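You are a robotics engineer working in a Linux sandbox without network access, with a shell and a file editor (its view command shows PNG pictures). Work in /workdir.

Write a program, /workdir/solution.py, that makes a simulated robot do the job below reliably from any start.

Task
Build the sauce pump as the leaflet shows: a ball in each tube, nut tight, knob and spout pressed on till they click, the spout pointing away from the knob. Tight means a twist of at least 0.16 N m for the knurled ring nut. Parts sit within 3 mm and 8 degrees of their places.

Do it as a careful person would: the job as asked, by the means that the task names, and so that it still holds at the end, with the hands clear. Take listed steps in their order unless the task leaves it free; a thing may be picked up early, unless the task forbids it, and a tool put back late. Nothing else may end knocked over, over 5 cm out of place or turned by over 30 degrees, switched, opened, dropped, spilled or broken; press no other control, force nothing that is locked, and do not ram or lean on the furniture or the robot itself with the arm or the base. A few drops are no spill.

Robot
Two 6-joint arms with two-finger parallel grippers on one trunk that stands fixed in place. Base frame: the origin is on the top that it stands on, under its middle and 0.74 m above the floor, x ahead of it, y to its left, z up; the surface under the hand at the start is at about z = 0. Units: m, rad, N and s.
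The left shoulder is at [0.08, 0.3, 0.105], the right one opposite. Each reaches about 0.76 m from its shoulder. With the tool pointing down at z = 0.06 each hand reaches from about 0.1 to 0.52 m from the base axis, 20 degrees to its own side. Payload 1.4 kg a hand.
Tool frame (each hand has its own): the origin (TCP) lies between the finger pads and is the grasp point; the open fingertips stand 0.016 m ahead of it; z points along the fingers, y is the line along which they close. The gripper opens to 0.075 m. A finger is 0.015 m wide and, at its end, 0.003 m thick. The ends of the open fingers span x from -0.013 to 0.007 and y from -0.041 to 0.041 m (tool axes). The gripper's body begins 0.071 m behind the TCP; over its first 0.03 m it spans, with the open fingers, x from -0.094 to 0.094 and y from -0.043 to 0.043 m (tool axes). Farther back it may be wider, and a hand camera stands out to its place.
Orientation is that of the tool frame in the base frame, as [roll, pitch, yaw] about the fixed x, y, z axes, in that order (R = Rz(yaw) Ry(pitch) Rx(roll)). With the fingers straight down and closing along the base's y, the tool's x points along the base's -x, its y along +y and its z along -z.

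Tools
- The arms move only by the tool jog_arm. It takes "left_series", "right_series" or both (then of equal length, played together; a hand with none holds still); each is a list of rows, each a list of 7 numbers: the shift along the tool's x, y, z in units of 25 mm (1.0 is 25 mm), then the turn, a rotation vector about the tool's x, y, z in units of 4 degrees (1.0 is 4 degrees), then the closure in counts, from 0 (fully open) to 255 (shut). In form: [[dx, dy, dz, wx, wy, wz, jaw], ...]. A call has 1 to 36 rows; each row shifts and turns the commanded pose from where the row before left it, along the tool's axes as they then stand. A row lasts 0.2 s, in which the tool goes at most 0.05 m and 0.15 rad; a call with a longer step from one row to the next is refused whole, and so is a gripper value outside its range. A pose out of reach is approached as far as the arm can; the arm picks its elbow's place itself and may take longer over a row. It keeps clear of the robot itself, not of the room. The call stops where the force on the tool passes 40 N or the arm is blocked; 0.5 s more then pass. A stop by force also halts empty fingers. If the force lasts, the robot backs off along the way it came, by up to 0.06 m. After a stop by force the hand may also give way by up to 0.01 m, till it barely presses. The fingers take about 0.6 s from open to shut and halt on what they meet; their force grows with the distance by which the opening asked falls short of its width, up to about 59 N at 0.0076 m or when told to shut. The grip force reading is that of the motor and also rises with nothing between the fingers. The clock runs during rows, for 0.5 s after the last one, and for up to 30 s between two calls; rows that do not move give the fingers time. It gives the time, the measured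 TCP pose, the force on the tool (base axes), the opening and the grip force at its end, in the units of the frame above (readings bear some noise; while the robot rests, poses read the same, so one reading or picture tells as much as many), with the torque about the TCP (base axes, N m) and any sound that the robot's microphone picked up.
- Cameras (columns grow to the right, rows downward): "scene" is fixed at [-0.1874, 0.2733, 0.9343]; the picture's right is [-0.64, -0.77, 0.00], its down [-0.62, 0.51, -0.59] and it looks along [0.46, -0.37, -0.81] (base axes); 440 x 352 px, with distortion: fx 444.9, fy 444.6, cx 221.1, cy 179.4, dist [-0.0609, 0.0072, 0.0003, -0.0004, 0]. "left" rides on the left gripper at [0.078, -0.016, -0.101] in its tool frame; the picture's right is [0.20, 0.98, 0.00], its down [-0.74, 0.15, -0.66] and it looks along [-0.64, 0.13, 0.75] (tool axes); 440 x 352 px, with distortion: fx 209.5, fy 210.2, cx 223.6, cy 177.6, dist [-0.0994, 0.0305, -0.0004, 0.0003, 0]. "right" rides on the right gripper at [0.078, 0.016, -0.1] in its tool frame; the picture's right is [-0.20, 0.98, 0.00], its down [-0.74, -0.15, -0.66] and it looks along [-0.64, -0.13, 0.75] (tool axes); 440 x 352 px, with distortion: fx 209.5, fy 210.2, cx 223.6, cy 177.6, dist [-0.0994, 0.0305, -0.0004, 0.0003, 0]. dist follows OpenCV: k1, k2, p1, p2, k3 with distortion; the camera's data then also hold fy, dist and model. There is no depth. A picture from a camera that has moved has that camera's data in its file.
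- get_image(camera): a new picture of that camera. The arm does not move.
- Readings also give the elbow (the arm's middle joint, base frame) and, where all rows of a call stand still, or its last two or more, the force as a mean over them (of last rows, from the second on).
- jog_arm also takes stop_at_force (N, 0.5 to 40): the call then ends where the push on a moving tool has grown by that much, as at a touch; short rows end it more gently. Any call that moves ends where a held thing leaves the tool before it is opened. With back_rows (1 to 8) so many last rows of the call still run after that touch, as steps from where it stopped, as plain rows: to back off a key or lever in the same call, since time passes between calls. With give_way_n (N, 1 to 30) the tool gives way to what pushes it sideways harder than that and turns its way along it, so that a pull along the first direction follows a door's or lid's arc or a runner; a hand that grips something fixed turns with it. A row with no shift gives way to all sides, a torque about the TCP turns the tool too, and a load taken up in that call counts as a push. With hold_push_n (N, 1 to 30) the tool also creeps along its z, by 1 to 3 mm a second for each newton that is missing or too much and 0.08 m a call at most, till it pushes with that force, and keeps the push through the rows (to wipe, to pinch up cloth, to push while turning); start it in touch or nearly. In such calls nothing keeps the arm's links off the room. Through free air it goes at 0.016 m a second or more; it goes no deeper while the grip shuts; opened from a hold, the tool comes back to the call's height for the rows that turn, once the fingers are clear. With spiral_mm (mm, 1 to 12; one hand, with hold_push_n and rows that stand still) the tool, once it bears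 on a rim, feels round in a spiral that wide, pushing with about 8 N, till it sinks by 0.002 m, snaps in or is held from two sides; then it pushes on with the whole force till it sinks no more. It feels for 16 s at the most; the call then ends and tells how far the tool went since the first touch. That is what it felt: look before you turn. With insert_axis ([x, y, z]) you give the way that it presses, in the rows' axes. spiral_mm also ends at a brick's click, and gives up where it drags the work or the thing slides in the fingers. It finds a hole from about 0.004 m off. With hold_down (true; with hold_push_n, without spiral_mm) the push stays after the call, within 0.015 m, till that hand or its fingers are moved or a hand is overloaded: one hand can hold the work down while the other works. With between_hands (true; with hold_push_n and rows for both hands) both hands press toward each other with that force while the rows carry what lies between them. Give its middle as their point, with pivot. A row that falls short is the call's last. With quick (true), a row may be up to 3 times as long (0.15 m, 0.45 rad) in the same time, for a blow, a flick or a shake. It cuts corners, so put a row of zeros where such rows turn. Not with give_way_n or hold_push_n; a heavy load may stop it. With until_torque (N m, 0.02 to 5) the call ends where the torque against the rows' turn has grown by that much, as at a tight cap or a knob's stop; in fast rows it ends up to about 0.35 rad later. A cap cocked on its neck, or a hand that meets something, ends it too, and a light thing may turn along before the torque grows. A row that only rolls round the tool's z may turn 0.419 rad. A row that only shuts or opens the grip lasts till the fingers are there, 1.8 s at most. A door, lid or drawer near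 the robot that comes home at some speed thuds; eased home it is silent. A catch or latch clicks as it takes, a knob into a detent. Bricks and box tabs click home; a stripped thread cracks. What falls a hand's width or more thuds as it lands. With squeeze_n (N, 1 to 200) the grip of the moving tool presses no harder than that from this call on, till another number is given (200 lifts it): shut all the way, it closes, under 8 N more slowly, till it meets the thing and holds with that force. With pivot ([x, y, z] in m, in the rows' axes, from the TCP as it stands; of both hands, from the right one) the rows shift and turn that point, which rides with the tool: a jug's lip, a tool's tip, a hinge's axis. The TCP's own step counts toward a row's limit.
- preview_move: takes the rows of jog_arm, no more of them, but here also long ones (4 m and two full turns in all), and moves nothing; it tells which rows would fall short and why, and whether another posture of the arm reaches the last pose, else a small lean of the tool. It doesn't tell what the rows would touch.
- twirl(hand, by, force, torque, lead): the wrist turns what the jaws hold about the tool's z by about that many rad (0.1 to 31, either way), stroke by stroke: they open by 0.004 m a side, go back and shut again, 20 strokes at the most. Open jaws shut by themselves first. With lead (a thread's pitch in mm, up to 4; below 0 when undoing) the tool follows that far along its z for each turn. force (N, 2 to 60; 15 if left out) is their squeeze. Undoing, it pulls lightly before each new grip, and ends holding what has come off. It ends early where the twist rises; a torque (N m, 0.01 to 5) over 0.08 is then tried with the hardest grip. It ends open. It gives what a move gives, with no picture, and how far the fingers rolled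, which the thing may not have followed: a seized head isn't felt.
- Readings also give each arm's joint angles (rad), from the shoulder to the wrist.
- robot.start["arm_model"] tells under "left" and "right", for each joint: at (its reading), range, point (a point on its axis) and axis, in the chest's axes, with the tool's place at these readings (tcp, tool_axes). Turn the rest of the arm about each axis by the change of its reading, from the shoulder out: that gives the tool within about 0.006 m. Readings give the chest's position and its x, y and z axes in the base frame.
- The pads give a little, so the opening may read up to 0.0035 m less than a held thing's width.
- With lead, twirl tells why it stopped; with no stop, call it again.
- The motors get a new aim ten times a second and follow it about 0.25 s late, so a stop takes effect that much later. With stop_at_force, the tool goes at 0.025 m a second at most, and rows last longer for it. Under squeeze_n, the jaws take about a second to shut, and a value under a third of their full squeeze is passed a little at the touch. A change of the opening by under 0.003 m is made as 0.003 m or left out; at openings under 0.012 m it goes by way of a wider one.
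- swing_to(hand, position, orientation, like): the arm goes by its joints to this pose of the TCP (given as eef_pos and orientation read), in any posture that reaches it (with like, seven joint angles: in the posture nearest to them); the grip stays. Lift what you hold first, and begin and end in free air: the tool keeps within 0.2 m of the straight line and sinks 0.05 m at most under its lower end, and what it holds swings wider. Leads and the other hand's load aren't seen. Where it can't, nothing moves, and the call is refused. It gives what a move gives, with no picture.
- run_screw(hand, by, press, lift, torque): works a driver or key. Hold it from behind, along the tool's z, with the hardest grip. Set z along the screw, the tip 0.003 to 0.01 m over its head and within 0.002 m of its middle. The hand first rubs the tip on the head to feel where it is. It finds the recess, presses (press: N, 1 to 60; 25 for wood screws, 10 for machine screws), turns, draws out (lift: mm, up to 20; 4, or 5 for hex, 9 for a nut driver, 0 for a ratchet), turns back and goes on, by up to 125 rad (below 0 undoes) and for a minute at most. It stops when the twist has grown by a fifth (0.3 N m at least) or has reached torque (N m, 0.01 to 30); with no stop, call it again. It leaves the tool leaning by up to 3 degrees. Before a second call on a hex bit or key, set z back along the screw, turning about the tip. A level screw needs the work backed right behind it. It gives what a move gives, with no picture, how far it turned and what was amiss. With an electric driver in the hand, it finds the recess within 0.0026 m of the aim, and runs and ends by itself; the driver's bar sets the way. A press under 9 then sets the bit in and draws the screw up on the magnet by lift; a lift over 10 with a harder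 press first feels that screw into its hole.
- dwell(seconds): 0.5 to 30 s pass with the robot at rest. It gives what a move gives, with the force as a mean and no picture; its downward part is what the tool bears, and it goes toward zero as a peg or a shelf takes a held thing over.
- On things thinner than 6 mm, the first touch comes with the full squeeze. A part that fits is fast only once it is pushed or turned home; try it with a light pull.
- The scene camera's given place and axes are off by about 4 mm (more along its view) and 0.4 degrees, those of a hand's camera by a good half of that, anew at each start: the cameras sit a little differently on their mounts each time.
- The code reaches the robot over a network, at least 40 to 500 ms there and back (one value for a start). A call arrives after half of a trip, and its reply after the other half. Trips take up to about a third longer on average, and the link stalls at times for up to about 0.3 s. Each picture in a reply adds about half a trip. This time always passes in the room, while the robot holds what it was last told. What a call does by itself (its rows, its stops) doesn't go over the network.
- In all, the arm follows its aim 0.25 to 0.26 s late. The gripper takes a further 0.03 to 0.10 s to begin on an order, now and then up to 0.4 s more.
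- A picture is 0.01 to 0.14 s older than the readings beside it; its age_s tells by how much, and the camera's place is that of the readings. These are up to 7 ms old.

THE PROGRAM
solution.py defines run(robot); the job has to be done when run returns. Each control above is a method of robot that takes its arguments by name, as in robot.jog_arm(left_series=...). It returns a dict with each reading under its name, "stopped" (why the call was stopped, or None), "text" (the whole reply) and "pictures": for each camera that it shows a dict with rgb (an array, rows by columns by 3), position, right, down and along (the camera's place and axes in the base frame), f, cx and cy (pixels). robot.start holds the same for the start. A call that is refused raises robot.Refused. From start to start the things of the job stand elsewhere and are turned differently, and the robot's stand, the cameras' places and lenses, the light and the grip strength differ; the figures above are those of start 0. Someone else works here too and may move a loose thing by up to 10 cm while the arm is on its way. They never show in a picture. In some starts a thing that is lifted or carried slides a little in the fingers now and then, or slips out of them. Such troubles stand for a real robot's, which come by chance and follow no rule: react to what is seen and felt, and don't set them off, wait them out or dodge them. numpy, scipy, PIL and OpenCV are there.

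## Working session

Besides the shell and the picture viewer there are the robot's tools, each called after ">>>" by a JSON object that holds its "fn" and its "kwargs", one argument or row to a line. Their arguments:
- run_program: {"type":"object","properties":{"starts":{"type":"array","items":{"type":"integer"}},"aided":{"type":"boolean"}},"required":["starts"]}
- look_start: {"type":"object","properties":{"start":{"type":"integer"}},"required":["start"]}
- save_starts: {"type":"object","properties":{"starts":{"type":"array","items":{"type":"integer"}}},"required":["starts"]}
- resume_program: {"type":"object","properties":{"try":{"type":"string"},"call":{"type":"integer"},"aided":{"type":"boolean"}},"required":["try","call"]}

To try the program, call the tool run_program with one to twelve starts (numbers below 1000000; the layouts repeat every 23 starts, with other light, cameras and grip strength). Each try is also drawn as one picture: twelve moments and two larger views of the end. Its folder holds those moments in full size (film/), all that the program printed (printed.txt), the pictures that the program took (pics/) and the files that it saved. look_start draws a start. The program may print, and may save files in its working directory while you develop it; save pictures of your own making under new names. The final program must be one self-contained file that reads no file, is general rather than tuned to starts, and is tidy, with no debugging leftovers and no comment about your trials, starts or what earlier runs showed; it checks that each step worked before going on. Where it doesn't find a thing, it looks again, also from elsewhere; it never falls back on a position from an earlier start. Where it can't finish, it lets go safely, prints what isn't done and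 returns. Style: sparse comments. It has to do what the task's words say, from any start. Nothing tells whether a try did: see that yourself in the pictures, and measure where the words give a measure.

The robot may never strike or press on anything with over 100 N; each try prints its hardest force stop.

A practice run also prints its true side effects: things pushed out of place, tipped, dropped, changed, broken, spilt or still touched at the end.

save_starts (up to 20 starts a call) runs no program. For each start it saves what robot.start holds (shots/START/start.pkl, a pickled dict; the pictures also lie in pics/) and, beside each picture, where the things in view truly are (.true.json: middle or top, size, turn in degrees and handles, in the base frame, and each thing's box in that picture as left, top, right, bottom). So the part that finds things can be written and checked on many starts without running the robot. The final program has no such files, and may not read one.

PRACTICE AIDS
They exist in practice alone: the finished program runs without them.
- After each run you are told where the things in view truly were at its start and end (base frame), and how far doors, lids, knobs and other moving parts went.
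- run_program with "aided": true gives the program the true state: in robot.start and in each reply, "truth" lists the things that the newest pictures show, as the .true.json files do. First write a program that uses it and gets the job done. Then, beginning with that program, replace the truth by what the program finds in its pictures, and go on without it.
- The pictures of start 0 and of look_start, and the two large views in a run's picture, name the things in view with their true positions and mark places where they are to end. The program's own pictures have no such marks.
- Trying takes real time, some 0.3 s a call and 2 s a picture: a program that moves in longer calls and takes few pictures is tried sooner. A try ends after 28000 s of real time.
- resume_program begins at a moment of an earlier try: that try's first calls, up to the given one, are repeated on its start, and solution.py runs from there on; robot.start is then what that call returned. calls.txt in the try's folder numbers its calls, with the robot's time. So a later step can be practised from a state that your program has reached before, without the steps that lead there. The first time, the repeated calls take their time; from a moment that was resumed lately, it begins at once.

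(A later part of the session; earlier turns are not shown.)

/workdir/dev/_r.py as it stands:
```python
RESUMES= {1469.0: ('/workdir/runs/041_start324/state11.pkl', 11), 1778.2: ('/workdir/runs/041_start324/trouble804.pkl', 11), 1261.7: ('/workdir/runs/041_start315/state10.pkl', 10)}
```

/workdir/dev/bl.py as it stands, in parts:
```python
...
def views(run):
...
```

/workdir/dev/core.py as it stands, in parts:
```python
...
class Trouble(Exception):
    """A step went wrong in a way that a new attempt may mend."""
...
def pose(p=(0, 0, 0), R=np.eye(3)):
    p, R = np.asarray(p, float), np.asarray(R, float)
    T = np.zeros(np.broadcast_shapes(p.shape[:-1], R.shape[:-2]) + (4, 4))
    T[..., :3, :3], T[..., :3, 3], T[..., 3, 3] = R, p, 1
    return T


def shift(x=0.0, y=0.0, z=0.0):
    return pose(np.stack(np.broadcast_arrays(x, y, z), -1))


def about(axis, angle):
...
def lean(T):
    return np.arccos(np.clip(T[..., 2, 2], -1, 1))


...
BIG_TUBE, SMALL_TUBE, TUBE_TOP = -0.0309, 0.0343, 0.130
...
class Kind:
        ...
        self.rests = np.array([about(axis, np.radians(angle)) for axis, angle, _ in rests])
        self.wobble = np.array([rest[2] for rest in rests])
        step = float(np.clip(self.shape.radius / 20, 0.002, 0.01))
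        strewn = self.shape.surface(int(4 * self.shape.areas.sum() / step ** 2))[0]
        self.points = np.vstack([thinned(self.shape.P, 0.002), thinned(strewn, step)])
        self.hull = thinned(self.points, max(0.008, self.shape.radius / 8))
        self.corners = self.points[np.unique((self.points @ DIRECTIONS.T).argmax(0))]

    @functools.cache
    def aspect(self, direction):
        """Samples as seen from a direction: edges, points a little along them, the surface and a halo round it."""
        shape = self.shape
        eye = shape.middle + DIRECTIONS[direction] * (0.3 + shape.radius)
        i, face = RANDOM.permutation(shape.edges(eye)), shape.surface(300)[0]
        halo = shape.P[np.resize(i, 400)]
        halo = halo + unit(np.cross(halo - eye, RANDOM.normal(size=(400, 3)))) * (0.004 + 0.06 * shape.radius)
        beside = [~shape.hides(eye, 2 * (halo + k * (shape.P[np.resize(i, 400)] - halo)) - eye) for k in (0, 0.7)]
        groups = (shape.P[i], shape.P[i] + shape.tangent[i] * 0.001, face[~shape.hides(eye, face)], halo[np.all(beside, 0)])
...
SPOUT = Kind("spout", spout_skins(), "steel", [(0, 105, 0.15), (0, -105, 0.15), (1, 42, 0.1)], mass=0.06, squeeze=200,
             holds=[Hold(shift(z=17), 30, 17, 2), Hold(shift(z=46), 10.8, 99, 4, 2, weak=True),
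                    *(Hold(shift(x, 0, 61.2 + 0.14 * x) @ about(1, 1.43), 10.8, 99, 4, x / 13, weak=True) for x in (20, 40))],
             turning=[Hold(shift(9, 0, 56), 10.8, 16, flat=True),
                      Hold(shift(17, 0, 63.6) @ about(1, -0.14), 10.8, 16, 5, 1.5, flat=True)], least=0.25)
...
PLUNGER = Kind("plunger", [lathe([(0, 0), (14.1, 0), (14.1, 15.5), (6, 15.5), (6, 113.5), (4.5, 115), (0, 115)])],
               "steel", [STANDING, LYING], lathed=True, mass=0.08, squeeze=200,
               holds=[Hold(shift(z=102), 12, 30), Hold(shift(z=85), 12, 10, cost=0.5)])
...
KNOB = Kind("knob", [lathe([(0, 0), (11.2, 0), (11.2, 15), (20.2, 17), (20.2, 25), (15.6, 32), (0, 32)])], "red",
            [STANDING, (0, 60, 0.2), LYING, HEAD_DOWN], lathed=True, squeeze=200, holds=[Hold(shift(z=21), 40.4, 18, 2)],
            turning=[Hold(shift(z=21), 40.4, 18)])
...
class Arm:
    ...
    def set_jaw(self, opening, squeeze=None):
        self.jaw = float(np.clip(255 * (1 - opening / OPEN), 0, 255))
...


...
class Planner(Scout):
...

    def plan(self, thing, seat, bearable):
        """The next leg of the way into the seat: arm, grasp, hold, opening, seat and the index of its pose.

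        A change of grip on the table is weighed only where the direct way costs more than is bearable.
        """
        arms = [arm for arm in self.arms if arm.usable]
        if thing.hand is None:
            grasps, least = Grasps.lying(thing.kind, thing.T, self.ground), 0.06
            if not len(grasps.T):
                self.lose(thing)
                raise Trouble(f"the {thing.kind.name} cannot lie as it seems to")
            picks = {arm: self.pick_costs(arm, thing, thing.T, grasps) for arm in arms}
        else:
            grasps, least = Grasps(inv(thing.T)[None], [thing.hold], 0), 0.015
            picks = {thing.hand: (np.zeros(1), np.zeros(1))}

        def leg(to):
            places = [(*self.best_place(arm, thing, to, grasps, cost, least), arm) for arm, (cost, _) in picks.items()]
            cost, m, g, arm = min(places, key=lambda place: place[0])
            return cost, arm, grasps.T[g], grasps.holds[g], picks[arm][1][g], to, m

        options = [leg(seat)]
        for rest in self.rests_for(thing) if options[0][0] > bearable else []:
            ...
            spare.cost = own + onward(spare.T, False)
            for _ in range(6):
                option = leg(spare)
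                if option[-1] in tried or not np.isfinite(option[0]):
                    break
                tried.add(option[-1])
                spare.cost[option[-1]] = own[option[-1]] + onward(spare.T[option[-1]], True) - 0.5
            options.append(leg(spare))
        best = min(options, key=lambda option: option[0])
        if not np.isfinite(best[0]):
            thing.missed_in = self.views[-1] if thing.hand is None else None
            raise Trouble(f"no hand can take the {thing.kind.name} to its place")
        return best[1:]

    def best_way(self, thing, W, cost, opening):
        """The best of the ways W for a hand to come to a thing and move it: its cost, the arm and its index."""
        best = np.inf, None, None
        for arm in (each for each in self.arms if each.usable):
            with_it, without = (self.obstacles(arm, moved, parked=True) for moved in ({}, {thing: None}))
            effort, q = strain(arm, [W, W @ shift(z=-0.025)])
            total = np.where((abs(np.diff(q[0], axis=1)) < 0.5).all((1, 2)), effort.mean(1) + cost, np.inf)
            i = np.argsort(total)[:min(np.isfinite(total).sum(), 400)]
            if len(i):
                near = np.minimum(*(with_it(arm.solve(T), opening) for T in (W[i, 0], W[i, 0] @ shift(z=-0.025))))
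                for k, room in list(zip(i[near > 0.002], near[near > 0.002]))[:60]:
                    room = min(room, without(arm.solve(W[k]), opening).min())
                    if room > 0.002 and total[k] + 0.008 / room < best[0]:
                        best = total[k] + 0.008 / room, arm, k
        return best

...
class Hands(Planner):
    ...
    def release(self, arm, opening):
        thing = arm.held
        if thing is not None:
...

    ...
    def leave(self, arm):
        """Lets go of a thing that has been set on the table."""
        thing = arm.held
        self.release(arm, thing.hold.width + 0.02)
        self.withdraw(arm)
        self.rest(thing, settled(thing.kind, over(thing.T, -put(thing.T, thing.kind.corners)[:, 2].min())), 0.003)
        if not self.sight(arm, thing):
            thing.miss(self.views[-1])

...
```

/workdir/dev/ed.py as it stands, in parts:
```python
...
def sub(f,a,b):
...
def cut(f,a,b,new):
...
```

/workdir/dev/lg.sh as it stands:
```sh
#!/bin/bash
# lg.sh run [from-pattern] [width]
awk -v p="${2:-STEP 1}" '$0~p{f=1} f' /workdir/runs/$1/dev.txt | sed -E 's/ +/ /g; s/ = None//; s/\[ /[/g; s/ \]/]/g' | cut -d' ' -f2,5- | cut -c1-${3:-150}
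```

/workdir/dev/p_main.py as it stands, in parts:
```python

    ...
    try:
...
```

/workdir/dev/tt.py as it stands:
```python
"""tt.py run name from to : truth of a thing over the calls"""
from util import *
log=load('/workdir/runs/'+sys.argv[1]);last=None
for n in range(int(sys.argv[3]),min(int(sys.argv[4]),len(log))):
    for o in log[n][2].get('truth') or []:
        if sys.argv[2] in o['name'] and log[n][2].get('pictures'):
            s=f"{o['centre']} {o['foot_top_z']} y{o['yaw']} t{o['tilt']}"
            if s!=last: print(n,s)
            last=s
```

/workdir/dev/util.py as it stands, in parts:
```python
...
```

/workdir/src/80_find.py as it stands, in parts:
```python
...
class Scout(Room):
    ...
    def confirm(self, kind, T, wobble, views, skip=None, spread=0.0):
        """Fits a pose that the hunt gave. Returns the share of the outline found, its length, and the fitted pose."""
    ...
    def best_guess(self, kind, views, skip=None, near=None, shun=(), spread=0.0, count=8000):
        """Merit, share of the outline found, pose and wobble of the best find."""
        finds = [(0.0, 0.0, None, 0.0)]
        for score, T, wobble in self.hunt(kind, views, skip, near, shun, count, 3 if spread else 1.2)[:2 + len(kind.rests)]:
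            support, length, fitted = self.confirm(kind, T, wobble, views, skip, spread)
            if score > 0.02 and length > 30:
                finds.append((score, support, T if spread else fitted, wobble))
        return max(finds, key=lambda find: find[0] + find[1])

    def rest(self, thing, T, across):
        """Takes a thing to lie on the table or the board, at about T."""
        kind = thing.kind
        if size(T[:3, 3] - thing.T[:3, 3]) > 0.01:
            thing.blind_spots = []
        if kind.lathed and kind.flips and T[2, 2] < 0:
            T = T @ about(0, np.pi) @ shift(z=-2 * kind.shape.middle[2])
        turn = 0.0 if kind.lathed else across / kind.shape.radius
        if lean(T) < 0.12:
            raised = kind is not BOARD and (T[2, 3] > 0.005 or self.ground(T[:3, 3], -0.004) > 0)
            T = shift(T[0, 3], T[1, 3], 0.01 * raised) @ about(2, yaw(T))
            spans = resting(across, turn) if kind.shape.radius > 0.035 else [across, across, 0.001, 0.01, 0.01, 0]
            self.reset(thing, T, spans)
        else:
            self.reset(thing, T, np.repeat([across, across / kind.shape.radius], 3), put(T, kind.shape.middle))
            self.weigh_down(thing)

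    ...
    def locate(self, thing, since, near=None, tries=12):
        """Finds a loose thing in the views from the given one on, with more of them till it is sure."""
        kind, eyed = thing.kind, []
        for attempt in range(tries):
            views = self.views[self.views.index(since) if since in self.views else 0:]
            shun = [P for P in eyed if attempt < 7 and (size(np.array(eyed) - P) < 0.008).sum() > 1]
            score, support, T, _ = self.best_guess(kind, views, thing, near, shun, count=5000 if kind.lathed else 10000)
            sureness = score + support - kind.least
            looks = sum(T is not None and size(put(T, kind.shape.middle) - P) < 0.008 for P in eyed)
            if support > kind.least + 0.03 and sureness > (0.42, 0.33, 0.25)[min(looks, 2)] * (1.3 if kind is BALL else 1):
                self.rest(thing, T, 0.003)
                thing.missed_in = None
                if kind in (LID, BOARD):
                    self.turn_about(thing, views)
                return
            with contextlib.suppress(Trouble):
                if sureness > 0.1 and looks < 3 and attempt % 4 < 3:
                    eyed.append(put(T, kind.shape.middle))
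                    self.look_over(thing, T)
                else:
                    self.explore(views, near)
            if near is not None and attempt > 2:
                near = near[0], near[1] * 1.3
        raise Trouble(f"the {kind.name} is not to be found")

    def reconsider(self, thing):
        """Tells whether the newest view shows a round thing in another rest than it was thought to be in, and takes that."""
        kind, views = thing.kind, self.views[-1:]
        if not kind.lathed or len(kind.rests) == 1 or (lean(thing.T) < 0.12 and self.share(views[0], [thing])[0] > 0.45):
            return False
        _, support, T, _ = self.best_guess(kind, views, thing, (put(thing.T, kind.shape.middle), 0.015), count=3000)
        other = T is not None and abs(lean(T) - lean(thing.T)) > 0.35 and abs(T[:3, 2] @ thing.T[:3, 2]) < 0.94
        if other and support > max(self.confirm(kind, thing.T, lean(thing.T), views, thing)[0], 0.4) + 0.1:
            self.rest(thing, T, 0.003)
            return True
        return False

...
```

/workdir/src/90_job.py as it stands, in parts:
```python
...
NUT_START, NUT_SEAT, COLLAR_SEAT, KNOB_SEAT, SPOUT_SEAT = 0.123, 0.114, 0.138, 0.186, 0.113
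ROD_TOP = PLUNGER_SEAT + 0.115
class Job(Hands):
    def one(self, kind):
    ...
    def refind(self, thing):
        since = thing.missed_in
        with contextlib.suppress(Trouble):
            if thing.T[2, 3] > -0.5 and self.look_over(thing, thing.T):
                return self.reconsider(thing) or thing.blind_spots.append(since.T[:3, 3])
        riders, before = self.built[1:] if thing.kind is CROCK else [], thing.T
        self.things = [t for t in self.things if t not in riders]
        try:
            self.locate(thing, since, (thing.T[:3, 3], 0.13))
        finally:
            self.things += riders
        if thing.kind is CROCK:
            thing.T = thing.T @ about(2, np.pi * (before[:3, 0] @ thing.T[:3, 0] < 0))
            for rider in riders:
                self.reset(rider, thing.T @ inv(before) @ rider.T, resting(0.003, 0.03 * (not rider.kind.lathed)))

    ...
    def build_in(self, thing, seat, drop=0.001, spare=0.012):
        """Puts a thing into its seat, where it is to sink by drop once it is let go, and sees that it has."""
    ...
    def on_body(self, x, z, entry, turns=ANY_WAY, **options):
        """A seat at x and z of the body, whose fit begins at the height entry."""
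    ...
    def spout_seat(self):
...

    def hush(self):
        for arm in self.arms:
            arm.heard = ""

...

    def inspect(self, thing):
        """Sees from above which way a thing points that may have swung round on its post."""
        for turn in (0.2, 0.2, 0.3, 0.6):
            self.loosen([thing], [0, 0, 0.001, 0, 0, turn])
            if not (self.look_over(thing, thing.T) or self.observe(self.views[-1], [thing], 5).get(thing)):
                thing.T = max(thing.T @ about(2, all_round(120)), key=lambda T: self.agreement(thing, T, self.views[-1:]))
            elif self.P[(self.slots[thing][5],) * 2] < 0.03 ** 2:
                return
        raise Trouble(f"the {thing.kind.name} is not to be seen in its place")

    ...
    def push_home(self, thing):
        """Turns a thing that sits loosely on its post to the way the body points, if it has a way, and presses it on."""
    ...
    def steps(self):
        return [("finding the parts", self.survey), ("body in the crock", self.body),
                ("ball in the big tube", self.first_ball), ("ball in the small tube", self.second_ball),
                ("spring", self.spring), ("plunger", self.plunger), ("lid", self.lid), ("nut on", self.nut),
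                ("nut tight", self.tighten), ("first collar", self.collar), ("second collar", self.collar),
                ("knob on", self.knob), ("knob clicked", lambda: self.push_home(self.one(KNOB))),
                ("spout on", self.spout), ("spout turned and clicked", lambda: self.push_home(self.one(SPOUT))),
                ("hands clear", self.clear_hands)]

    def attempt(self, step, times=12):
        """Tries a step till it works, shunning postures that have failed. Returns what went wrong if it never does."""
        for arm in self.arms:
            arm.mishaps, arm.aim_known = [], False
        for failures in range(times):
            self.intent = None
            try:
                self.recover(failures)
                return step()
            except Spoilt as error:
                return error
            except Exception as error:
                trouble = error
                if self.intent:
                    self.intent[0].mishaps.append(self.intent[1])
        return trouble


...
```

```bash
cd /workdir; dev/lg.sh 044_start324 "STEP 11" 150 | grep -v -E "height|sink" | head -60; dev/py tt.py 044_start324 knob 0 100; dev/py tt.py 043_start324 knob 0 100
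```

```text
0 ==== STEP 11 knob on
1 plan knob seat 6 = (left T[1.6 -6. 14.2]l30y-75 . 0.060 spare 6) T[1.6 -6. 14.2]l30y-75
1 > pick left knob T[1.6 -6. 14.2]l30y-75 . 0.060
3 look left knob = True knob+44/1.5mm P0
3 best_guess knob . knob (. 0.015) = (0.415 0.464 T[477.3 377.6 32.8]l180y-103 0.000)
3 reconsider knob = False
5 reach T[461.4 376.1 36.7]l150y-173 0.002 miss [-0.8 -0.7 -0.4] bias [-1. -1. -3. 0. -1. -2.]
6 look left knob = True knob+40/0.6mm P0
10 reach T[472.3 377.5 17.8]l150y-173 0.001 miss [2.5 0.3 0.6] bias [3. -1. -0. 1. 3. -2.]
11 look left knob = True knob+32/1.0mm P0
12 reach T[472.5 377.3 17.6]l149y-173 0.001 miss [0.1 0.9 -0.3] bias [3. -1. -0. 1. 3. -2.]
13 look left knob = True knob+37/0.5mm P0
14 set_jaw 0 200 w 40.6
16 look left knob = True knob+46/1.0mm P0 held T[-13. -0.1 -8.1]l30y77
16 plan knob seat 20 = (left T[1.9 -7. 13.5]l30y-75 . 0.000 spare 55) T[1.9 -7. 13.5]l30y-75
16 > lower left spare 55
18 look left knob = True knob+49/0.4mm P0 held T[-13.3 -0.1 -7.8]l30y77
19 reach T[460.8 365.2 44.7]l149y-172 0.002 miss [0.8 0.5 1.1] bias [1. -1. -0. 0. 2. -1.]
20 look left knob = True knob+45/0.1mm P0 held T[-13.4 -0.2 -7.7]l30y77
23 reach T[460.7 365.2 23.7]l149y-172 0.002 miss [0.6 -0.6 0.9] bias [-0. -2. -6. -1. 2. -1.]
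24 look left knob = True knob+37/0.0mm P0 held T[-13.4 -0.2 -7.7]l30y77
26 > release left 0.060
27 set_jaw 0.060 w 60.5
29 look left knob = True croc+74 knob+51/4.6mm P74
29 plan knob seat 8 = (left T[1.4 -5.3 15.6]l30y-75 . 0.060 spare 125) T[1.4 -5.3 15.6]l30y-75
29 > pick left knob T[1.4 -5.3 15.6]l30y-75 . 0.060
31 REFIT knob 0.34>0.48 [-0.7 0.1 -0.5 0.3 0. 0.]
31 look left knob = True croc+62 knob+34/0.9mm P62
31 best_guess knob . knob (. 0.015) = (0.403 0.484 T[472.5 367.8 32.9]l180y-102 0.000)
31 reconsider knob = False
33 reach T[456.3 365.6 35.9]l149y-173 0.002 miss [-0.7 -0.5 -1.2] bias [0. -1. -6. 3. 3. -1.]
34 look left knob = True knob+42/0.8mm P0
37 reach T[467.6 367.1 16.9]l149y-173 0.001 miss [-0.7 0.4 -0.5] bias [1. 1. -2. -5. -0. -1.]
38 look left knob = True knob+35/0.7mm P0
40 reach T[467.6 367.2 16.9]l149y-173 0.001 miss [0.2 -0.1 -0.6] bias [0. 1. -0. -5. 2. -1.]
41 look left knob = True knob+34/0.3mm P0
42 set_jaw 0 200 w 40.3
44 look left knob = True knob+49/1.1mm P0 held T[-13. -0.1 -9.1]l30y77
44 plan knob seat 20 = (left T[1.8 -6.5 14.4]l30y-75 . 0.000 spare 40) T[1.8 -6.5 14.4]l30y-75
44 > lower left spare 40
46 look left knob = True knob+52/0.3mm P0 held T[-13.2 -0.1 -8.9]l30y77
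47 reach T[423.9 391.9 43.8]l149y-160 0.002 miss [-0.3 0.9 0.8] bias [0. 1. -0. -3. 1. -0.]
48 look left knob = True knob+50/0.2mm P0 held T[-13.3 -0.1 -8.7]l30y77
49 reach T[423.8 391.9 22.9]l149y-160 0.002 miss [-0.3 0.4 0.2] bias [0. 1. -0. -3. 1. -0.]
50 look left knob = True knob+41/0.1mm P0 held T[-13.2 -0.1 -8.8]l30y77
52 > release left 0.060
53 set_jaw 0.060 w 60.5
55 look left knob = True knob+48/2.3mm P0
55 plan knob seat 10 = (left T[2.7 1.6 13.6]l38y-150 . 0.060 spare 77) T[2.7 1.6 13.6]l38y-150
55 > pick left knob T[2.7 1.6 13.6]l38y-150 . 0.060
57 look left knob = True spou+53 knob+65/4.2mm P0
57 best_guess knob . knob (. 0.015) = (0.399 0.669 T[432.4 395.5 35.5]l180y34 0.000)
57 reconsider knob = False
59 reach T[430.2 410.9 38.5]l144y-86 0.002 miss [1.7 -0.1 0.4] bias [2. -10. 7. -4. 1. 2.]
60 look left knob = True spou+52 knob+64/1.5mm P0
61 reach T[430.1 410.7 39.]l144y-86 0.002 miss [1.6 0.2 0.4] bias [2. -10. 7. -4. 1. 2.]
62 look left knob = True spou+52 knob+66/0.6mm P0
63 reach T[431.9 397.6 21.5]l144y-86 0.001 miss [0.5 -0. -1.1] bias [2. -10. 7. -4. 1. 2.]
64 look left knob = True spou+66 knob+69/0.2mm P0
65 set_jaw 0 200 w 41.0
0 [0.481, 0.379, 0.016] [0.0, 0.032] y112.0 t180
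16 [0.48, 0.378, 0.042] [0.025, 0.058] y111.0 t179
18 [0.47, 0.368, 0.045] [0.029, 0.061] y112.0 t179
20 [0.468, 0.367, 0.042] [0.025, 0.058] y112.0 t179
24 [0.468, 0.369, 0.021] [0.005, 0.037] y112.0 t180
29 [0.476, 0.37, 0.016] [0.0, 0.032] y112.0 t180
44 [0.474, 0.369, 0.041] [0.025, 0.057] y112.0 t179
46 [0.43, 0.394, 0.045] [0.029, 0.062] y124.0 t179
48 [0.431, 0.396, 0.042] [0.025, 0.058] y124.0 t179
50 [0.431, 0.395, 0.021] [0.005, 0.037] y124.0 t179
55 [0.432, 0.396, 0.016] [0.0, 0.032] y125.0 t180
67 [0.431, 0.395, 0.042] [0.026, 0.058] y125.0 t179
69 [0.495, 0.446, 0.054] [0.032, 0.076] y-161.0 t93
74 [0.492, 0.448, 0.043] [0.021, 0.064] y-161.0 t90
76 [0.492, 0.448, 0.046] [0.024, 0.067] y-161.0 t90
79 [0.493, 0.446, 0.045] [0.023, 0.066] y-161.0 t91
82 [0.495, 0.446, 0.026] [0.005, 0.048] y-161.0 t92
92 [0.887, 0.583, 0.021] [-0.008, 0.05] y-161.0 t90
0 [0.368, 0.011, 0.016] [0.0, 0.032] y-135.0 t0
19 [0.368, 0.011, 0.044] [0.028, 0.06] y-134.0 t1
22 [0.464, 0.117, 0.234] [0.202, 0.266] y16.0 t56
27 [0.465, 0.117, 0.228] [0.196, 0.26] y16.0 t58
32 [0.466, 0.118, 0.23] [0.197, 0.262] y15.0 t57
47 [0.467, 0.118, 0.235] [0.203, 0.267] y15.0 t58
52 [0.464, 0.118, 0.231] [0.198, 0.263] y14.0 t58
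57 [0.464, 0.116, 0.227] [0.195, 0.26] y14.0 t58
62 [0.467, 0.119, 0.228] [0.196, 0.261] y14.0 t58
70 [0.465, 0.117, 0.22] [0.187, 0.252] y13.0 t59
99 [0.338, 0.093, 0.026] [0.01, 0.042] y-5.0 t180
```

```bash
cd /workdir; cat > /tmp/e3.py <<'E'
from ed import *
sub('80','''        return max(finds, key=lambda find: find[0] + find[1])
''','''        return max(finds, key=lambda find: find[0] + find[1] + 0.08 * (find[2] is not None and lean(find[2]) < 0.12))
''')
sub('80','''        """Merit, share of the outline found, pose and wobble of the best find."""''','''        """Merit, share of the outline found, pose and wobble of the best find. Things mostly stand upright."""''')
cut('80','''        other = T is not None and abs(lean(T)''','''            self.rest(thing, T, 0.003)
            return True''','''        other = T is not None and abs(lean(T) - lean(thing.T)) > 0.35 and T[:3, 2] @ thing.T[:3, 2] > -0.94 * kind.flips - 2 * (not kind.flips)
        if other and support > max(self.confirm(kind, thing.T, lean(thing.T), views, thing)[0], 0.35) + 0.1 * (lean(T) > 0.12):
''')
cut('80','''        other = T is not None and abs(lean(T)''','''        if other and''','''        other = T is not None and abs(lean(upright(kind, T)) - lean(thing.T)) > 0.35
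''')
sub('80','''        if kind.lathed and kind.flips and T[2, 2] < 0:
            T = T @ about(0, np.pi) @ shift(z=-2 * kind.shape.middle[2])
        turn = 0.0 if''','''        T, turn = kind.head_up(T), 0.0 if''')
sub('80','upright(kind, T)','kind.head_up(T)')
sub('80','+ 0.1 * (lean(T) > 0.12):','+ 0.1 * (lean(kind.head_up(T)) > 0.12):')
sub('80','lean(find[2]) < 0.12))','lean(kind.head_up(find[2])) < 0.12))')
sub('30','''    @functools.cache
    def aspect''','''    def flipped(self, T):
        return T @ about(0, np.pi) @ shift(z=-2 * self.shape.middle[2])

    def head_up(self, T):
        """The same pose with z up, for a kind that is alike at both ends."""
        return self.flipped(T) if self.flips and T[2, 2] < 0 else T

    @functools.cache
    def aspect''')
# both ways round for a lying collar or spring
sub('85','''    def plan(self, thing, seat, bearable):
        """The next leg of the way into the seat: arm, grasp, hold, opening, seat and the index of its pose.

        A change of grip on the table is weighed only where the direct way costs more than is bearable.
        """
''','''    def plan(self, thing, seat, bearable):
        """The next leg of the way into the seat: arm, grasp, hold, opening, seat and the index of its pose."""
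        best, T = self.best_leg(thing, seat, bearable), thing.T
        if thing.hand is None and thing.kind.flips and lean(T) > 1.2:
            thing.T = thing.kind.flipped(T)
            other = self.best_leg(thing, seat, bearable)
            best, thing.T = (other, thing.T) if other[0] < best[0] else (best, T)
        if not np.isfinite(best[0]):
            thing.missed_in = self.views[-1] if thing.hand is None else None
            raise Trouble(f"no hand can take the {thing.kind.name} to its place")
        return best[1:]

    def best_leg(self, thing, seat, bearable):
        """A plan with its cost. A change of grip on the table is weighed only where the direct way is not bearable."""
''')
cut('85','''        best = min(options, key=lambda option: option[0])
        if not np.isfinite''','''    def best_way''','''        return min(options, key=lambda option: option[0])

''')
sub('85','''        """Lets go of a thing that has been set on the table."""
        thing = arm.held
        self.release(arm, thing.hold.width + 0.02)
''','''        """Lets go of a thing that has been set on the table, by stages, so that it cannot roll off."""
        thing = arm.held
        self.release(arm, thing.hold.width + 0.004)
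        self.robot.dwell(seconds=1.5)
        arm.set_jaw(thing.hold.width + 0.02)
''')
# a part that has come off its post is put on again
sub('90','''        riders, before = self.built[1:] if''','''        if thing in self.built and thing.kind in (KNOB, SPOUT):
            self.built.remove(thing)
        riders, before = self.built[1:] if''')
cut('90','''    def hush(self):''','''    def inspect''','''    def click_on(self, thing, seat, spare):
        if thing not in self.built:
            for arm in self.arms:
                arm.heard = ""
            self.build_in(thing, seat, spare=spare)
        self.push_home(thing)

    def knob(self):
        self.click_on(self.one(KNOB), self.on_body(BIG_TUBE, KNOB_SEAT + 0.001, ROD_TOP, guide=self.one(PLUNGER)), 0.012)

    def spout(self):
        self.click_on(self.one(SPOUT), self.spout_seat(), 0.01)

''')
sub('90','''                ("knob on", self.knob), ("knob clicked", lambda: self.push_home(self.one(KNOB))),
                ("spout on", self.spout), ("spout turned and clicked", lambda: self.push_home(self.one(SPOUT))),
                ("hands clear", self.clear_hands)]''','''                ("knob clicked on", self.knob), ("spout turned and clicked on", self.spout), ("hands clear", self.clear_hands)]''')
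sub('90','def attempt(self, step, times=12):','def attempt(self, step, times=14):')
E
dev/py /tmp/e3.py; ./build.sh; sed -n '/def reconsider/,/return False$/p' src/80_find.py; sed -n '/def reconsider/,/def landmark/p' src/80_find.py | tail -9; sed -n '/def refind/,/def fit_in/p' src/90_job.py
```

```text
    def reconsider(self, thing):
        """Tells whether the newest view shows a round thing in another rest than it was thought to be in, and takes that."""
        kind, views = thing.kind, self.views[-1:]
        if not kind.lathed or len(kind.rests) == 1 or (lean(thing.T) < 0.12 and self.share(views[0], [thing])[0] > 0.45):
            return False
            return False
        _, support, T, _ = self.best_guess(kind, views, thing, (put(thing.T, kind.shape.middle), 0.015), count=3000)
        other = T is not None and abs(lean(kind.head_up(T)) - lean(thing.T)) > 0.35
        if other and support > max(self.confirm(kind, thing.T, lean(thing.T), views, thing)[0], 0.35) + 0.1 * (lean(kind.head_up(T)) > 0.12):
            self.rest(thing, T, 0.003)
            return True
        return False

    def landmark(self, kind, views):
    def refind(self, thing):
        since = thing.missed_in
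        with contextlib.suppress(Trouble):
            if thing.T[2, 3] > -0.5 and self.look_over(thing, thing.T):
                return self.reconsider(thing) or thing.blind_spots.append(since.T[:3, 3])
        if thing in self.built and thing.kind in (KNOB, SPOUT):
            self.built.remove(thing)
        riders, before = self.built[1:] if thing.kind is CROCK else [], thing.T
        self.things = [t for t in self.things if t not in riders]
        try:
            self.locate(thing, since, (thing.T[:3, 3], 0.13))
        finally:
            self.things += riders
        if thing.kind is CROCK:
            thing.T = thing.T @ about(2, np.pi * (before[:3, 0] @ thing.T[:3, 0] < 0))
            for rider in riders:
                self.reset(rider, thing.T @ inv(before) @ rider.T, resting(0.003, 0.03 * (not rider.kind.lathed)))

    def fit_in(self, thing, seat, spare):
```

```bash
cd /workdir && ls && wc -l src/* && cat mk.sh mkr.sh build.sh
```

```text
build.sh
dev
mk.sh
mkr.sh
pics
runs
shots
solution.py
src
start0
v
   119 src/10_geometry.py
   101 src/20_shapes.py
   145 src/30_parts.py
   272 src/40_arm.py
   275 src/50_view.py
   226 src/60_belief.py
   155 src/70_room.py
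   444 src/80_find.py
   560 src/85_hands.py
   394 src/90_job.py
  2691 total
#!/bin/bash
# mk.sh [run-folder step]: dev build, optionally resuming from a saved state
cd /workdir; if [ -n "$1" ]; then echo "RESUME=('/workdir/runs/$1/state$2.pkl',$2)" > dev/_r.py; grep "STEP $2 " runs/$1/dev.txt; else echo "RESUME=None" > dev/_r.py; fi
./build.sh dev/log.py dev/trace.py dev/_r.py ${MAIN:-dev/p_main.py}
#!/bin/bash
# mkr.sh run:pkl:step:call ... : dev build that resumes from whichever state fits the time
cd /workdir; python3 - "$@" > dev/_r.py <<'P'
import sys
R={}
for a in sys.argv[1:]:
    run,pkl,step,call=a.split(':');t=[float(l.split()[1]) for l in open(f'/workdir/runs/{run}/calls.txt') if l.split()[0]==call][0]
    R[t]=(f'/workdir/runs/{run}/{pkl}.pkl',int(step))
print('RESUMES=',R)
P
sed 's/^def run(robot):/def run(robot):\n    RESUME=RESUMES[min(RESUMES,key=lambda t:abs(t-robot.start["time"]))]/' dev/p_main.py > dev/_m.py
./build.sh dev/log.py dev/trace.py dev/_r.py dev/_m.py; cat dev/_r.py
#!/bin/bash
# build.sh [dev files...]: concatenates src into solution.py (and dev/core.py for offline use)
cd /workdir; cat src/*.py > dev/core.py; cat dev/core.py "$@" > solution.py
```

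```bash
cd /workdir && cat src/90_job.py
```

```text
# ---------------------------------------------------------------- the job

ANY_WAY = about(2, all_round(24))
# Where the parts' feet come to rest, above that of the body.
PLUNGER_SEAT, LID_SEAT = 0.082, CROCK_TOP - CROCK_FLOOR
NUT_START, NUT_SEAT, COLLAR_SEAT, KNOB_SEAT, SPOUT_SEAT = 0.123, 0.114, 0.138, 0.186, 0.113
ROD_TOP = PLUNGER_SEAT + 0.115


class Job(Hands):
    def one(self, kind):
        return self.all_of(kind)[0]

    def loose(self, kind):
        """The one of a kind that is in a hand, or else any that is not built in yet."""
        return max((t for t in self.all_of(kind) if t not in self.built), key=lambda t: t.hand is not None)

    def recover(self, failures):
        """Gets the hands out of whatever they are in, and finds what is missing."""
        for arm in self.arms:
            thing = arm.held
            lost = thing is not None and not self.has_hold(arm)
            if lost:
                place = thing.where()[:3, 3]
                thing.hand = arm.held = None
                self.reset(thing, shift(*place[:2], -1), resting(0))
            if arm.usable:
                with contextlib.suppress(Trouble):
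                    arm.retrace()
            if lost:
                arm.jaw = 0.0
                self.look(arm)
                thing.missed_in = self.views[-1]
        for thing in sorted(self.things, key=lambda t: (t.kind is not CROCK) + RANDOM.random()):
            if thing.missed_in:
                with contextlib.suppress(Trouble if thing.kind is BOARD else ()):
                    self.refind(thing)
                thing.missed_in = None
        for arm in self.arms:
            if arm.held is not None and failures:
                self.park(arm)
                self.check_hold(arm)
                if failures % 3 == 0:
                    self.put_down(arm)

    def refind(self, thing):
        since = thing.missed_in
        with contextlib.suppress(Trouble):
            if thing.T[2, 3] > -0.5 and self.look_over(thing, thing.T):
                return self.reconsider(thing) or thing.blind_spots.append(since.T[:3, 3])
        if thing in self.built and thing.kind in (KNOB, SPOUT):
            self.built.remove(thing)
        riders, before = self.built[1:] if thing.kind is CROCK else [], thing.T
        self.things = [t for t in self.things if t not in riders]
        try:
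            self.locate(thing, since, (thing.T[:3, 3], 0.13))
        finally:
            self.things += riders
        if thing.kind is CROCK:
            thing.T = thing.T @ about(2, np.pi * (before[:3, 0] @ thing.T[:3, 0] < 0))
            for rider in riders:
                self.reset(rider, thing.T @ inv(before) @ rider.T, resting(0.003, 0.03 * (not rider.kind.lathed)))

    def fit_in(self, thing, seat, spare):
        arm, index = self.bring(thing, seat)
        self.release(arm, thing.hold.width + spare)
        self.withdraw(arm)
        self.unsettle()
        return arm, index

    def build_in(self, thing, seat, drop=0.001, spare=0.012):
        """Puts a thing into its seat, where it is to sink by drop once it is let go, and sees that it has."""
        arm, index = self.fit_in(thing, seat, spare)
        turn, votes, seen_at = 0.05 * (not thing.kind.lathed), [], None
        spans = [0.0015, 0.0015, 0.001, 0.01, 0.01, turn]

        def assume_seated():
            self.reset(thing, over(seat.poses()[index], -drop), spans)

        while len(votes) < 4 and -2 < sum(votes) < 1:
            assume_seated()
            self.built.append(thing)
            try:
                self.look_over(thing, thing.T) if votes else self.sight(arm, thing)
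            finally:
                self.built.remove(thing)
            view, first = self.views[-1], thing.T
            self.refit(view, [thing], [0.002, 0.002, 0.006, 0.08, 0.08, 3 * turn], put(first, thing.kind.shape.middle))
            if thing.T[2, 3] < first[2, 3] - 0.005:  # it cannot be under its seat, so that is another part
                self.reset(thing, first, spans)
            off, presence = gap(over(seat.poses()[index], -drop), thing.T), self.presence(view, thing, spans)
            if presence < 0.15:
                votes.append(-1 if presence < 0 else 0)
            elif off[2] < 0.006 and size(off[:2]) < 0.007 and lean(thing.T) < 0.1:
                votes.append(1)
            else:
                votes.append(-1)
                seen_at = thing.T
        if votes[-1] < 1:
            assume_seated()
        if sum(votes) < 0:
            if seen_at is None:
                thing.missed_in = self.views[-1]
            else:
                self.reset(thing, seen_at, np.repeat([0.002, 0.03], 3))
            raise Trouble(f"the {thing.kind.name} is not in its place")
        self.built.append(thing)
        self.unsettle()

    def on_body(self, x, z, entry, turns=ANY_WAY, **options):
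        """A seat at x and z of the body, whose fit begins at the height entry."""
        return Seat(self.one(BODY), shift(x, 0, z) @ turns, entry - z, **options)

    def nut_seat(self):
        z = NUT_START + 0.004
        return self.on_body(BIG_TUBE, z, ROD_TOP - 0.014, clear=ROD_TOP - z, guide=self.one(PLUNGER))

    def spout_seat(self):
        turns = np.radians(np.arange(-130, 131, 10))
        return self.on_body(SMALL_TUBE, SPOUT_SEAT + 0.001, TUBE_TOP, about(2, turns), cost=0.3 * abs(turns))

    def prospect(self, T):
        """What the two hardest parts would cost to put on, if the body stood at T."""
        real, total = self.things, 0.0
        parts = [(self.one(NUT), self.nut_seat, PLUNGER, PLUNGER_SEAT), (self.one(SPOUT), self.spout_seat, KNOB, KNOB_SEAT)]
        self.things = [t for t in real if t.kind in (CROCK, BOARD, LEAFLET)] + [Thing(BODY, T)]
        try:
            for thing, seat, kind, z in parts:
                self.things.append(Thing(kind, T @ shift(BIG_TUBE, 0, z)))
                grasps = Grasps.lying(thing.kind, self.rests_for(thing)[0], lambda P: 0 * P[..., 2])
                costs = [self.best_place(arm, thing, seat(), grasps, grasps.cost)[0] for arm in self.arms if arm.usable]
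                total += min(costs + [20])
        finally:
            self.things = real
        return total

    def body(self):
        crock = self.one(CROCK)
        self.built[:] = [crock]
        T = shift(z=CROCK_FLOOR) @ about(2, np.array([0, np.pi]))
        costs = 1.5 * np.array([self.prospect(crock.T @ each) for each in T])
        self.build_in(self.one(BODY), Seat(crock, T, 0.025, LID_SEAT, costs - costs.min(), tolerance=0.0012), 0)

    def peer(self, x):
        """Looks straight down into the tube at x of the body. Returns the view, unless something is in the way."""
        mouth, options = put(self.one(BODY).T, np.array([x, 0, TUBE_TOP])), []
        for arm in (each for each in self.arms if each.usable):
            cameras = self.outlooks(arm, mouth[None], 0.15, 0.2, 20000)[1]
            cameras[:, :3, 3] = mouth + np.outer(RANDOM.uniform(0.12, 0.2, len(cameras)), UP)
            uv = arm.first_view.lens(put(inv(cameras), mouth))
            cameras = cameras[(abs(uv - [220, 85]) < [150, 50]).all(1)]
            q = arm.solve(cameras @ inv(arm.eye()))
            q = q[leeway(q) > 0.05]
            q = q[np.argsort(size((q - arm.q) * SWEEP) + RANDOM.uniform(0, 0.05, len(q)))]
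            i = self.first_clear(arm, q, 0.015)
            if i is not None:
                options.append((size((q[i] - arm.q) * SWEEP) + arm.parked, arm, q[i]))
        if options:
            _, arm, q = min(options, key=lambda option: option[0])
            self.park(self.other(arm))
            self.travel(arm, q, settle=True)
            self.sight(arm, self.one(BODY))
            view, eye = self.views[-1], put(inv(self.one(BODY).T), self.views[-1].T[:3, 3])
            if size(eye[:2] - [x, 0]) < 0.008 and view.sees(view.project(mouth + circle(0.012, 0))).all():
                return view

    def tube_holds(self, kind, x):
        """The floor of a tube is far brighter than its wall, till a ball or the spring's coils hide it."""
        big, verdicts = x == BIG_TUBE, []
        for _ in range(4):
            with contextlib.suppress(Trouble):
                view = self.peer(x)
                if view is None:
                    continue

                def brightness(radii, heights, percentile=50):
                    P = np.vstack([circle(r, z, x * 1000) for r, z in grid(radii, heights)]) / 1000
                    return np.percentile(pick(view.rgb, view.project(put(self.one(BODY).T, P))).mean(1), percentile)

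                floor = brightness([1, 2.5, 4], [16]) if kind is BALL else brightness([11, 12], [70, 80], 75)
                verdicts.append(floor / brightness([14.8 if big else 7.8], [90, 100, 110]) < (4.0 if big else 2.5))
                if verdicts[-1] or len(verdicts) == 2:
                    break
        return any(verdicts) or not verdicts

    def drop_in(self, kind, x, z):
        thing = self.loose(kind)
        self.fit_in(thing, self.on_body(x, z, TUBE_TOP, tolerance=0.0013), 0.008)
        self.reset(thing, over(thing.T, -1), resting(0))
        if not self.tube_holds(kind, x):
            thing.missed_in = self.views[-1]
            raise Trouble(f"the {kind.name} is not in its tube")
        self.things.remove(thing)

    def first_ball(self):
        self.drop_in(BALL, BIG_TUBE, TUBE_TOP)

    def second_ball(self):
        self.drop_in(BALL, SMALL_TUBE, TUBE_TOP)

    def spring(self):
        self.drop_in(SPRING, BIG_TUBE, TUBE_TOP - 0.025)

    def plunger(self):
        self.build_in(self.one(PLUNGER), self.on_body(BIG_TUBE, PLUNGER_SEAT + 0.006, TUBE_TOP), 0.006)

    def draw_near(self, lid):
        arm, W = self.way_to_drag(lid)
        G = inv(lid.T) @ W
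        self.come_over(arm, lid, W[0] @ shift(z=-0.025), 0.0)
        arm.drive(arm.line(lid.T @ G[0], 0.006))
        down = np.pad(np.ones(len(G) + 4), 5, "linear_ramp")
        path = arm.solve(over(lid.T @ np.pad(G, ((7, 7), (0, 0), (0, 0)), "edge"), -HOOK * down))
        arm.drive(path, arm.effort(path, -np.outer(8 * down, UP), 0.016 * UP))
        lid.T = shift(*(W[-1] - W[0])[:3, 3]) @ lid.T
        self.withdraw(arm)
        self.look(arm)
        self.locate(lid, self.views[-1], (lid.T[:3, 3], 0.13))

    def lid(self):
        lid = self.one(LID)
        for _ in range(4):
            if lid.hand is None and size(abs(lid.T[:2, 3]) - [0.06, 0.3]) > 0.52 and self.lid_cost(lid, lid.T) > 7:
                self.draw_near(lid)
        self.build_in(lid, self.on_body(0, LID_SEAT + 0.001, TUBE_TOP, np.eye(4)[None], clear=ROD_TOP - LID_SEAT))

    def nut(self):
        self.build_in(self.one(NUT), self.nut_seat(), 0.004)

    def tighten(self):
        nut, body = self.one(NUT), self.one(BODY)

        def stand():
            return shift(*put(body.T, np.array([BIG_TUBE, 0, TUBE_TOP]))[:2], nut.T[2, 3])

        for span in (90, 45):
            arm, _, G = self.round_grip(nut, stand(), -np.radians(span))
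            if arm:
                break
        else:
            raise Trouble("no hand can turn the nut")
        self.come_over(arm, nut, stand() @ G[0] @ shift(z=-0.025), 0.068)
        firm = 0
        for _ in range(1800 // span):
            self.touch_up(arm, nut, lambda: stand() @ G[0], 0.0015)
            try:
                arm.set_jaw(0, 30)
                if abs(arm.width - 0.046) > 0.004:
                    raise Trouble("the fingers missed the nut")
                tight, done = self.stroke(arm, arm.solve(stand() @ G), 0.3 * firm)
            finally:
                arm.trail = []
                arm.set_jaw(0.068)
                self.unsettle()
                self.loosen([nut], [0, 0, 0.001, 0, 0, 0])
            firm = firm + 1 if tight else 0
            if firm == 2:
                break
            arm.drive(arm.solve(stand() @ G[done::-2]))
        self.withdraw(arm)
        self.sight(arm, nut)
        if firm < 2 or nut.T[2, 3] - body.T[2, 3] > (NUT_START + NUT_SEAT) / 2:
            raise Trouble("the nut does not come down tight")

    def collar(self):
        z = COLLAR_SEAT + 0.013 * sum(t.kind is COLLAR for t in self.built)
        self.build_in(self.loose(COLLAR), self.on_body(BIG_TUBE, z + 0.003, ROD_TOP, guide=self.one(PLUNGER)), 0.003, 0.01)

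    def click_on(self, thing, seat, spare):
        if thing not in self.built:
            for arm in self.arms:
                arm.heard = ""
            self.build_in(thing, seat, spare=spare)
        self.push_home(thing)

    def knob(self):
        self.click_on(self.one(KNOB), self.on_body(BIG_TUBE, KNOB_SEAT + 0.001, ROD_TOP, guide=self.one(PLUNGER)), 0.012)

    def spout(self):
        self.click_on(self.one(SPOUT), self.spout_seat(), 0.01)

    def inspect(self, thing):
        """Sees from above which way a thing points that may have swung round on its post."""
        for turn in (0.2, 0.2, 0.3, 0.6):
            self.loosen([thing], [0, 0, 0.001, 0, 0, turn])
            if not (self.look_over(thing, thing.T) or self.observe(self.views[-1], [thing], 5).get(thing)):
                thing.T = max(thing.T @ about(2, all_round(120)), key=lambda T: self.agreement(thing, T, self.views[-1:]))
            elif self.P[(self.slots[thing][5],) * 2] < 0.03 ** 2:
                return
        raise Trouble(f"the {thing.kind.name} is not to be seen in its place")

    def swing(self, thing, angle):
        """Pushes the spout's pipe round by about this angle, or by as much of it as a hand can."""

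        def stand():
            return shift(*thing.T[:3, 3]) @ about(2, yaw(thing.T))

        for part in (1, 0.5, 0.25):
            arm, G = self.round_push(thing, stand(), part * angle)
            if arm:
                break
        else:
            raise Trouble(f"no hand can swing the {thing.kind.name} round")
        self.come_over(arm, thing, stand() @ G[0] @ shift(z=-0.025), 0.0)
        self.touch_up(arm, thing, lambda: stand() @ G[0], 0.002)
        arm.drive(arm.solve(stand() @ G[1:]), shake=1.0)
        thing.T = thing.T @ about(2, part * angle)
        self.withdraw(arm)
        self.unsettle()

    def push_home(self, thing):
        """Turns a thing that sits loosely on its post to the way the body points, if it has a way, and presses it on."""
        has_way = not thing.kind.lathed

        def lack():
            return has_way * float(yaw(inv(thing.where()) @ self.one(BODY).T))

        def stand():
            return shift(*thing.T[:3, 3]) @ about(2, has_way * yaw(thing.T))

        for _ in range(8):
            if has_way:
                self.inspect(thing)
            if self.clicked():
                if abs(lack()) > np.radians(8):
                    raise Spoilt(f"the {thing.kind.name} has clicked on askew")
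                return
            arm, hold, G = self.round_grip(thing, stand(), lack()) if abs(lack()) < 0.4 else (None, None, None)
            if arm is None and abs(lack()) < 0.05:
                raise Trouble(f"no hand can grip the {thing.kind.name} in its place")
            if arm is None:
                self.swing(thing, lack())
                continue
            self.come_over(arm, thing, stand() @ G[0] @ shift(z=-0.025), hold.width + 0.02)
            self.touch_up(arm, thing, lambda: stand() @ G[0], 0.0015)
            try:
                self.grip(arm, thing, inv(thing.T) @ stand() @ G[0], hold)
                for _ in range(3):
                    if abs(lack()) > 0.025:
                        self.swivel(arm, lack())
                        self.unsettle()
                        self.look(arm)
                        self.follow_pump()
                if abs(lack()) < 0.06:
                    self.press(arm)
            finally:
                self.release(arm, hold.width + 0.02)
                self.withdraw(arm)
                self.unsettle()
        raise Trouble(f"the {thing.kind.name} does not click on as it should")

    def clear_hands(self):
        for arm in self.arms:
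            if arm.held is not None:
                self.put_down(arm)
            self.park(arm)

    def steps(self):
        return [("finding the parts", self.survey), ("body in the crock", self.body),
                ("ball in the big tube", self.first_ball), ("ball in the small tube", self.second_ball),
                ("spring", self.spring), ("plunger", self.plunger), ("lid", self.lid), ("nut on", self.nut),
                ("nut tight", self.tighten), ("first collar", self.collar), ("second collar", self.collar),
                ("knob clicked on", self.knob), ("spout turned and clicked on", self.spout), ("hands clear", self.clear_hands)]

    def attempt(self, step, times=14):
        """Tries a step till it works, shunning postures that have failed. Returns what went wrong if it never does."""
        for arm in self.arms:
            arm.mishaps, arm.aim_known = [], False
        for failures in range(times):
            self.intent = None
            try:
                self.recover(failures)
                return step()
            except Spoilt as error:
                return error
            except Exception as error:
                trouble = error
                if self.intent:
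                    self.intent[0].mishaps.append(self.intent[1])
        return trouble


def run(robot):
    job = Job(robot)
    steps = job.steps()
    for k, (_, step) in enumerate(steps):
        trouble = job.attempt(step)
        if trouble:
            print(f"Stopped: {trouble}. Not done: {', '.join(name for name, _ in steps[k:-1]) or 'hands clear'}.")
            for thing in job.things:
                thing.missed_in = None
            job.attempt(job.clear_hands, 3)
            return
    print("The pump is built.")
```

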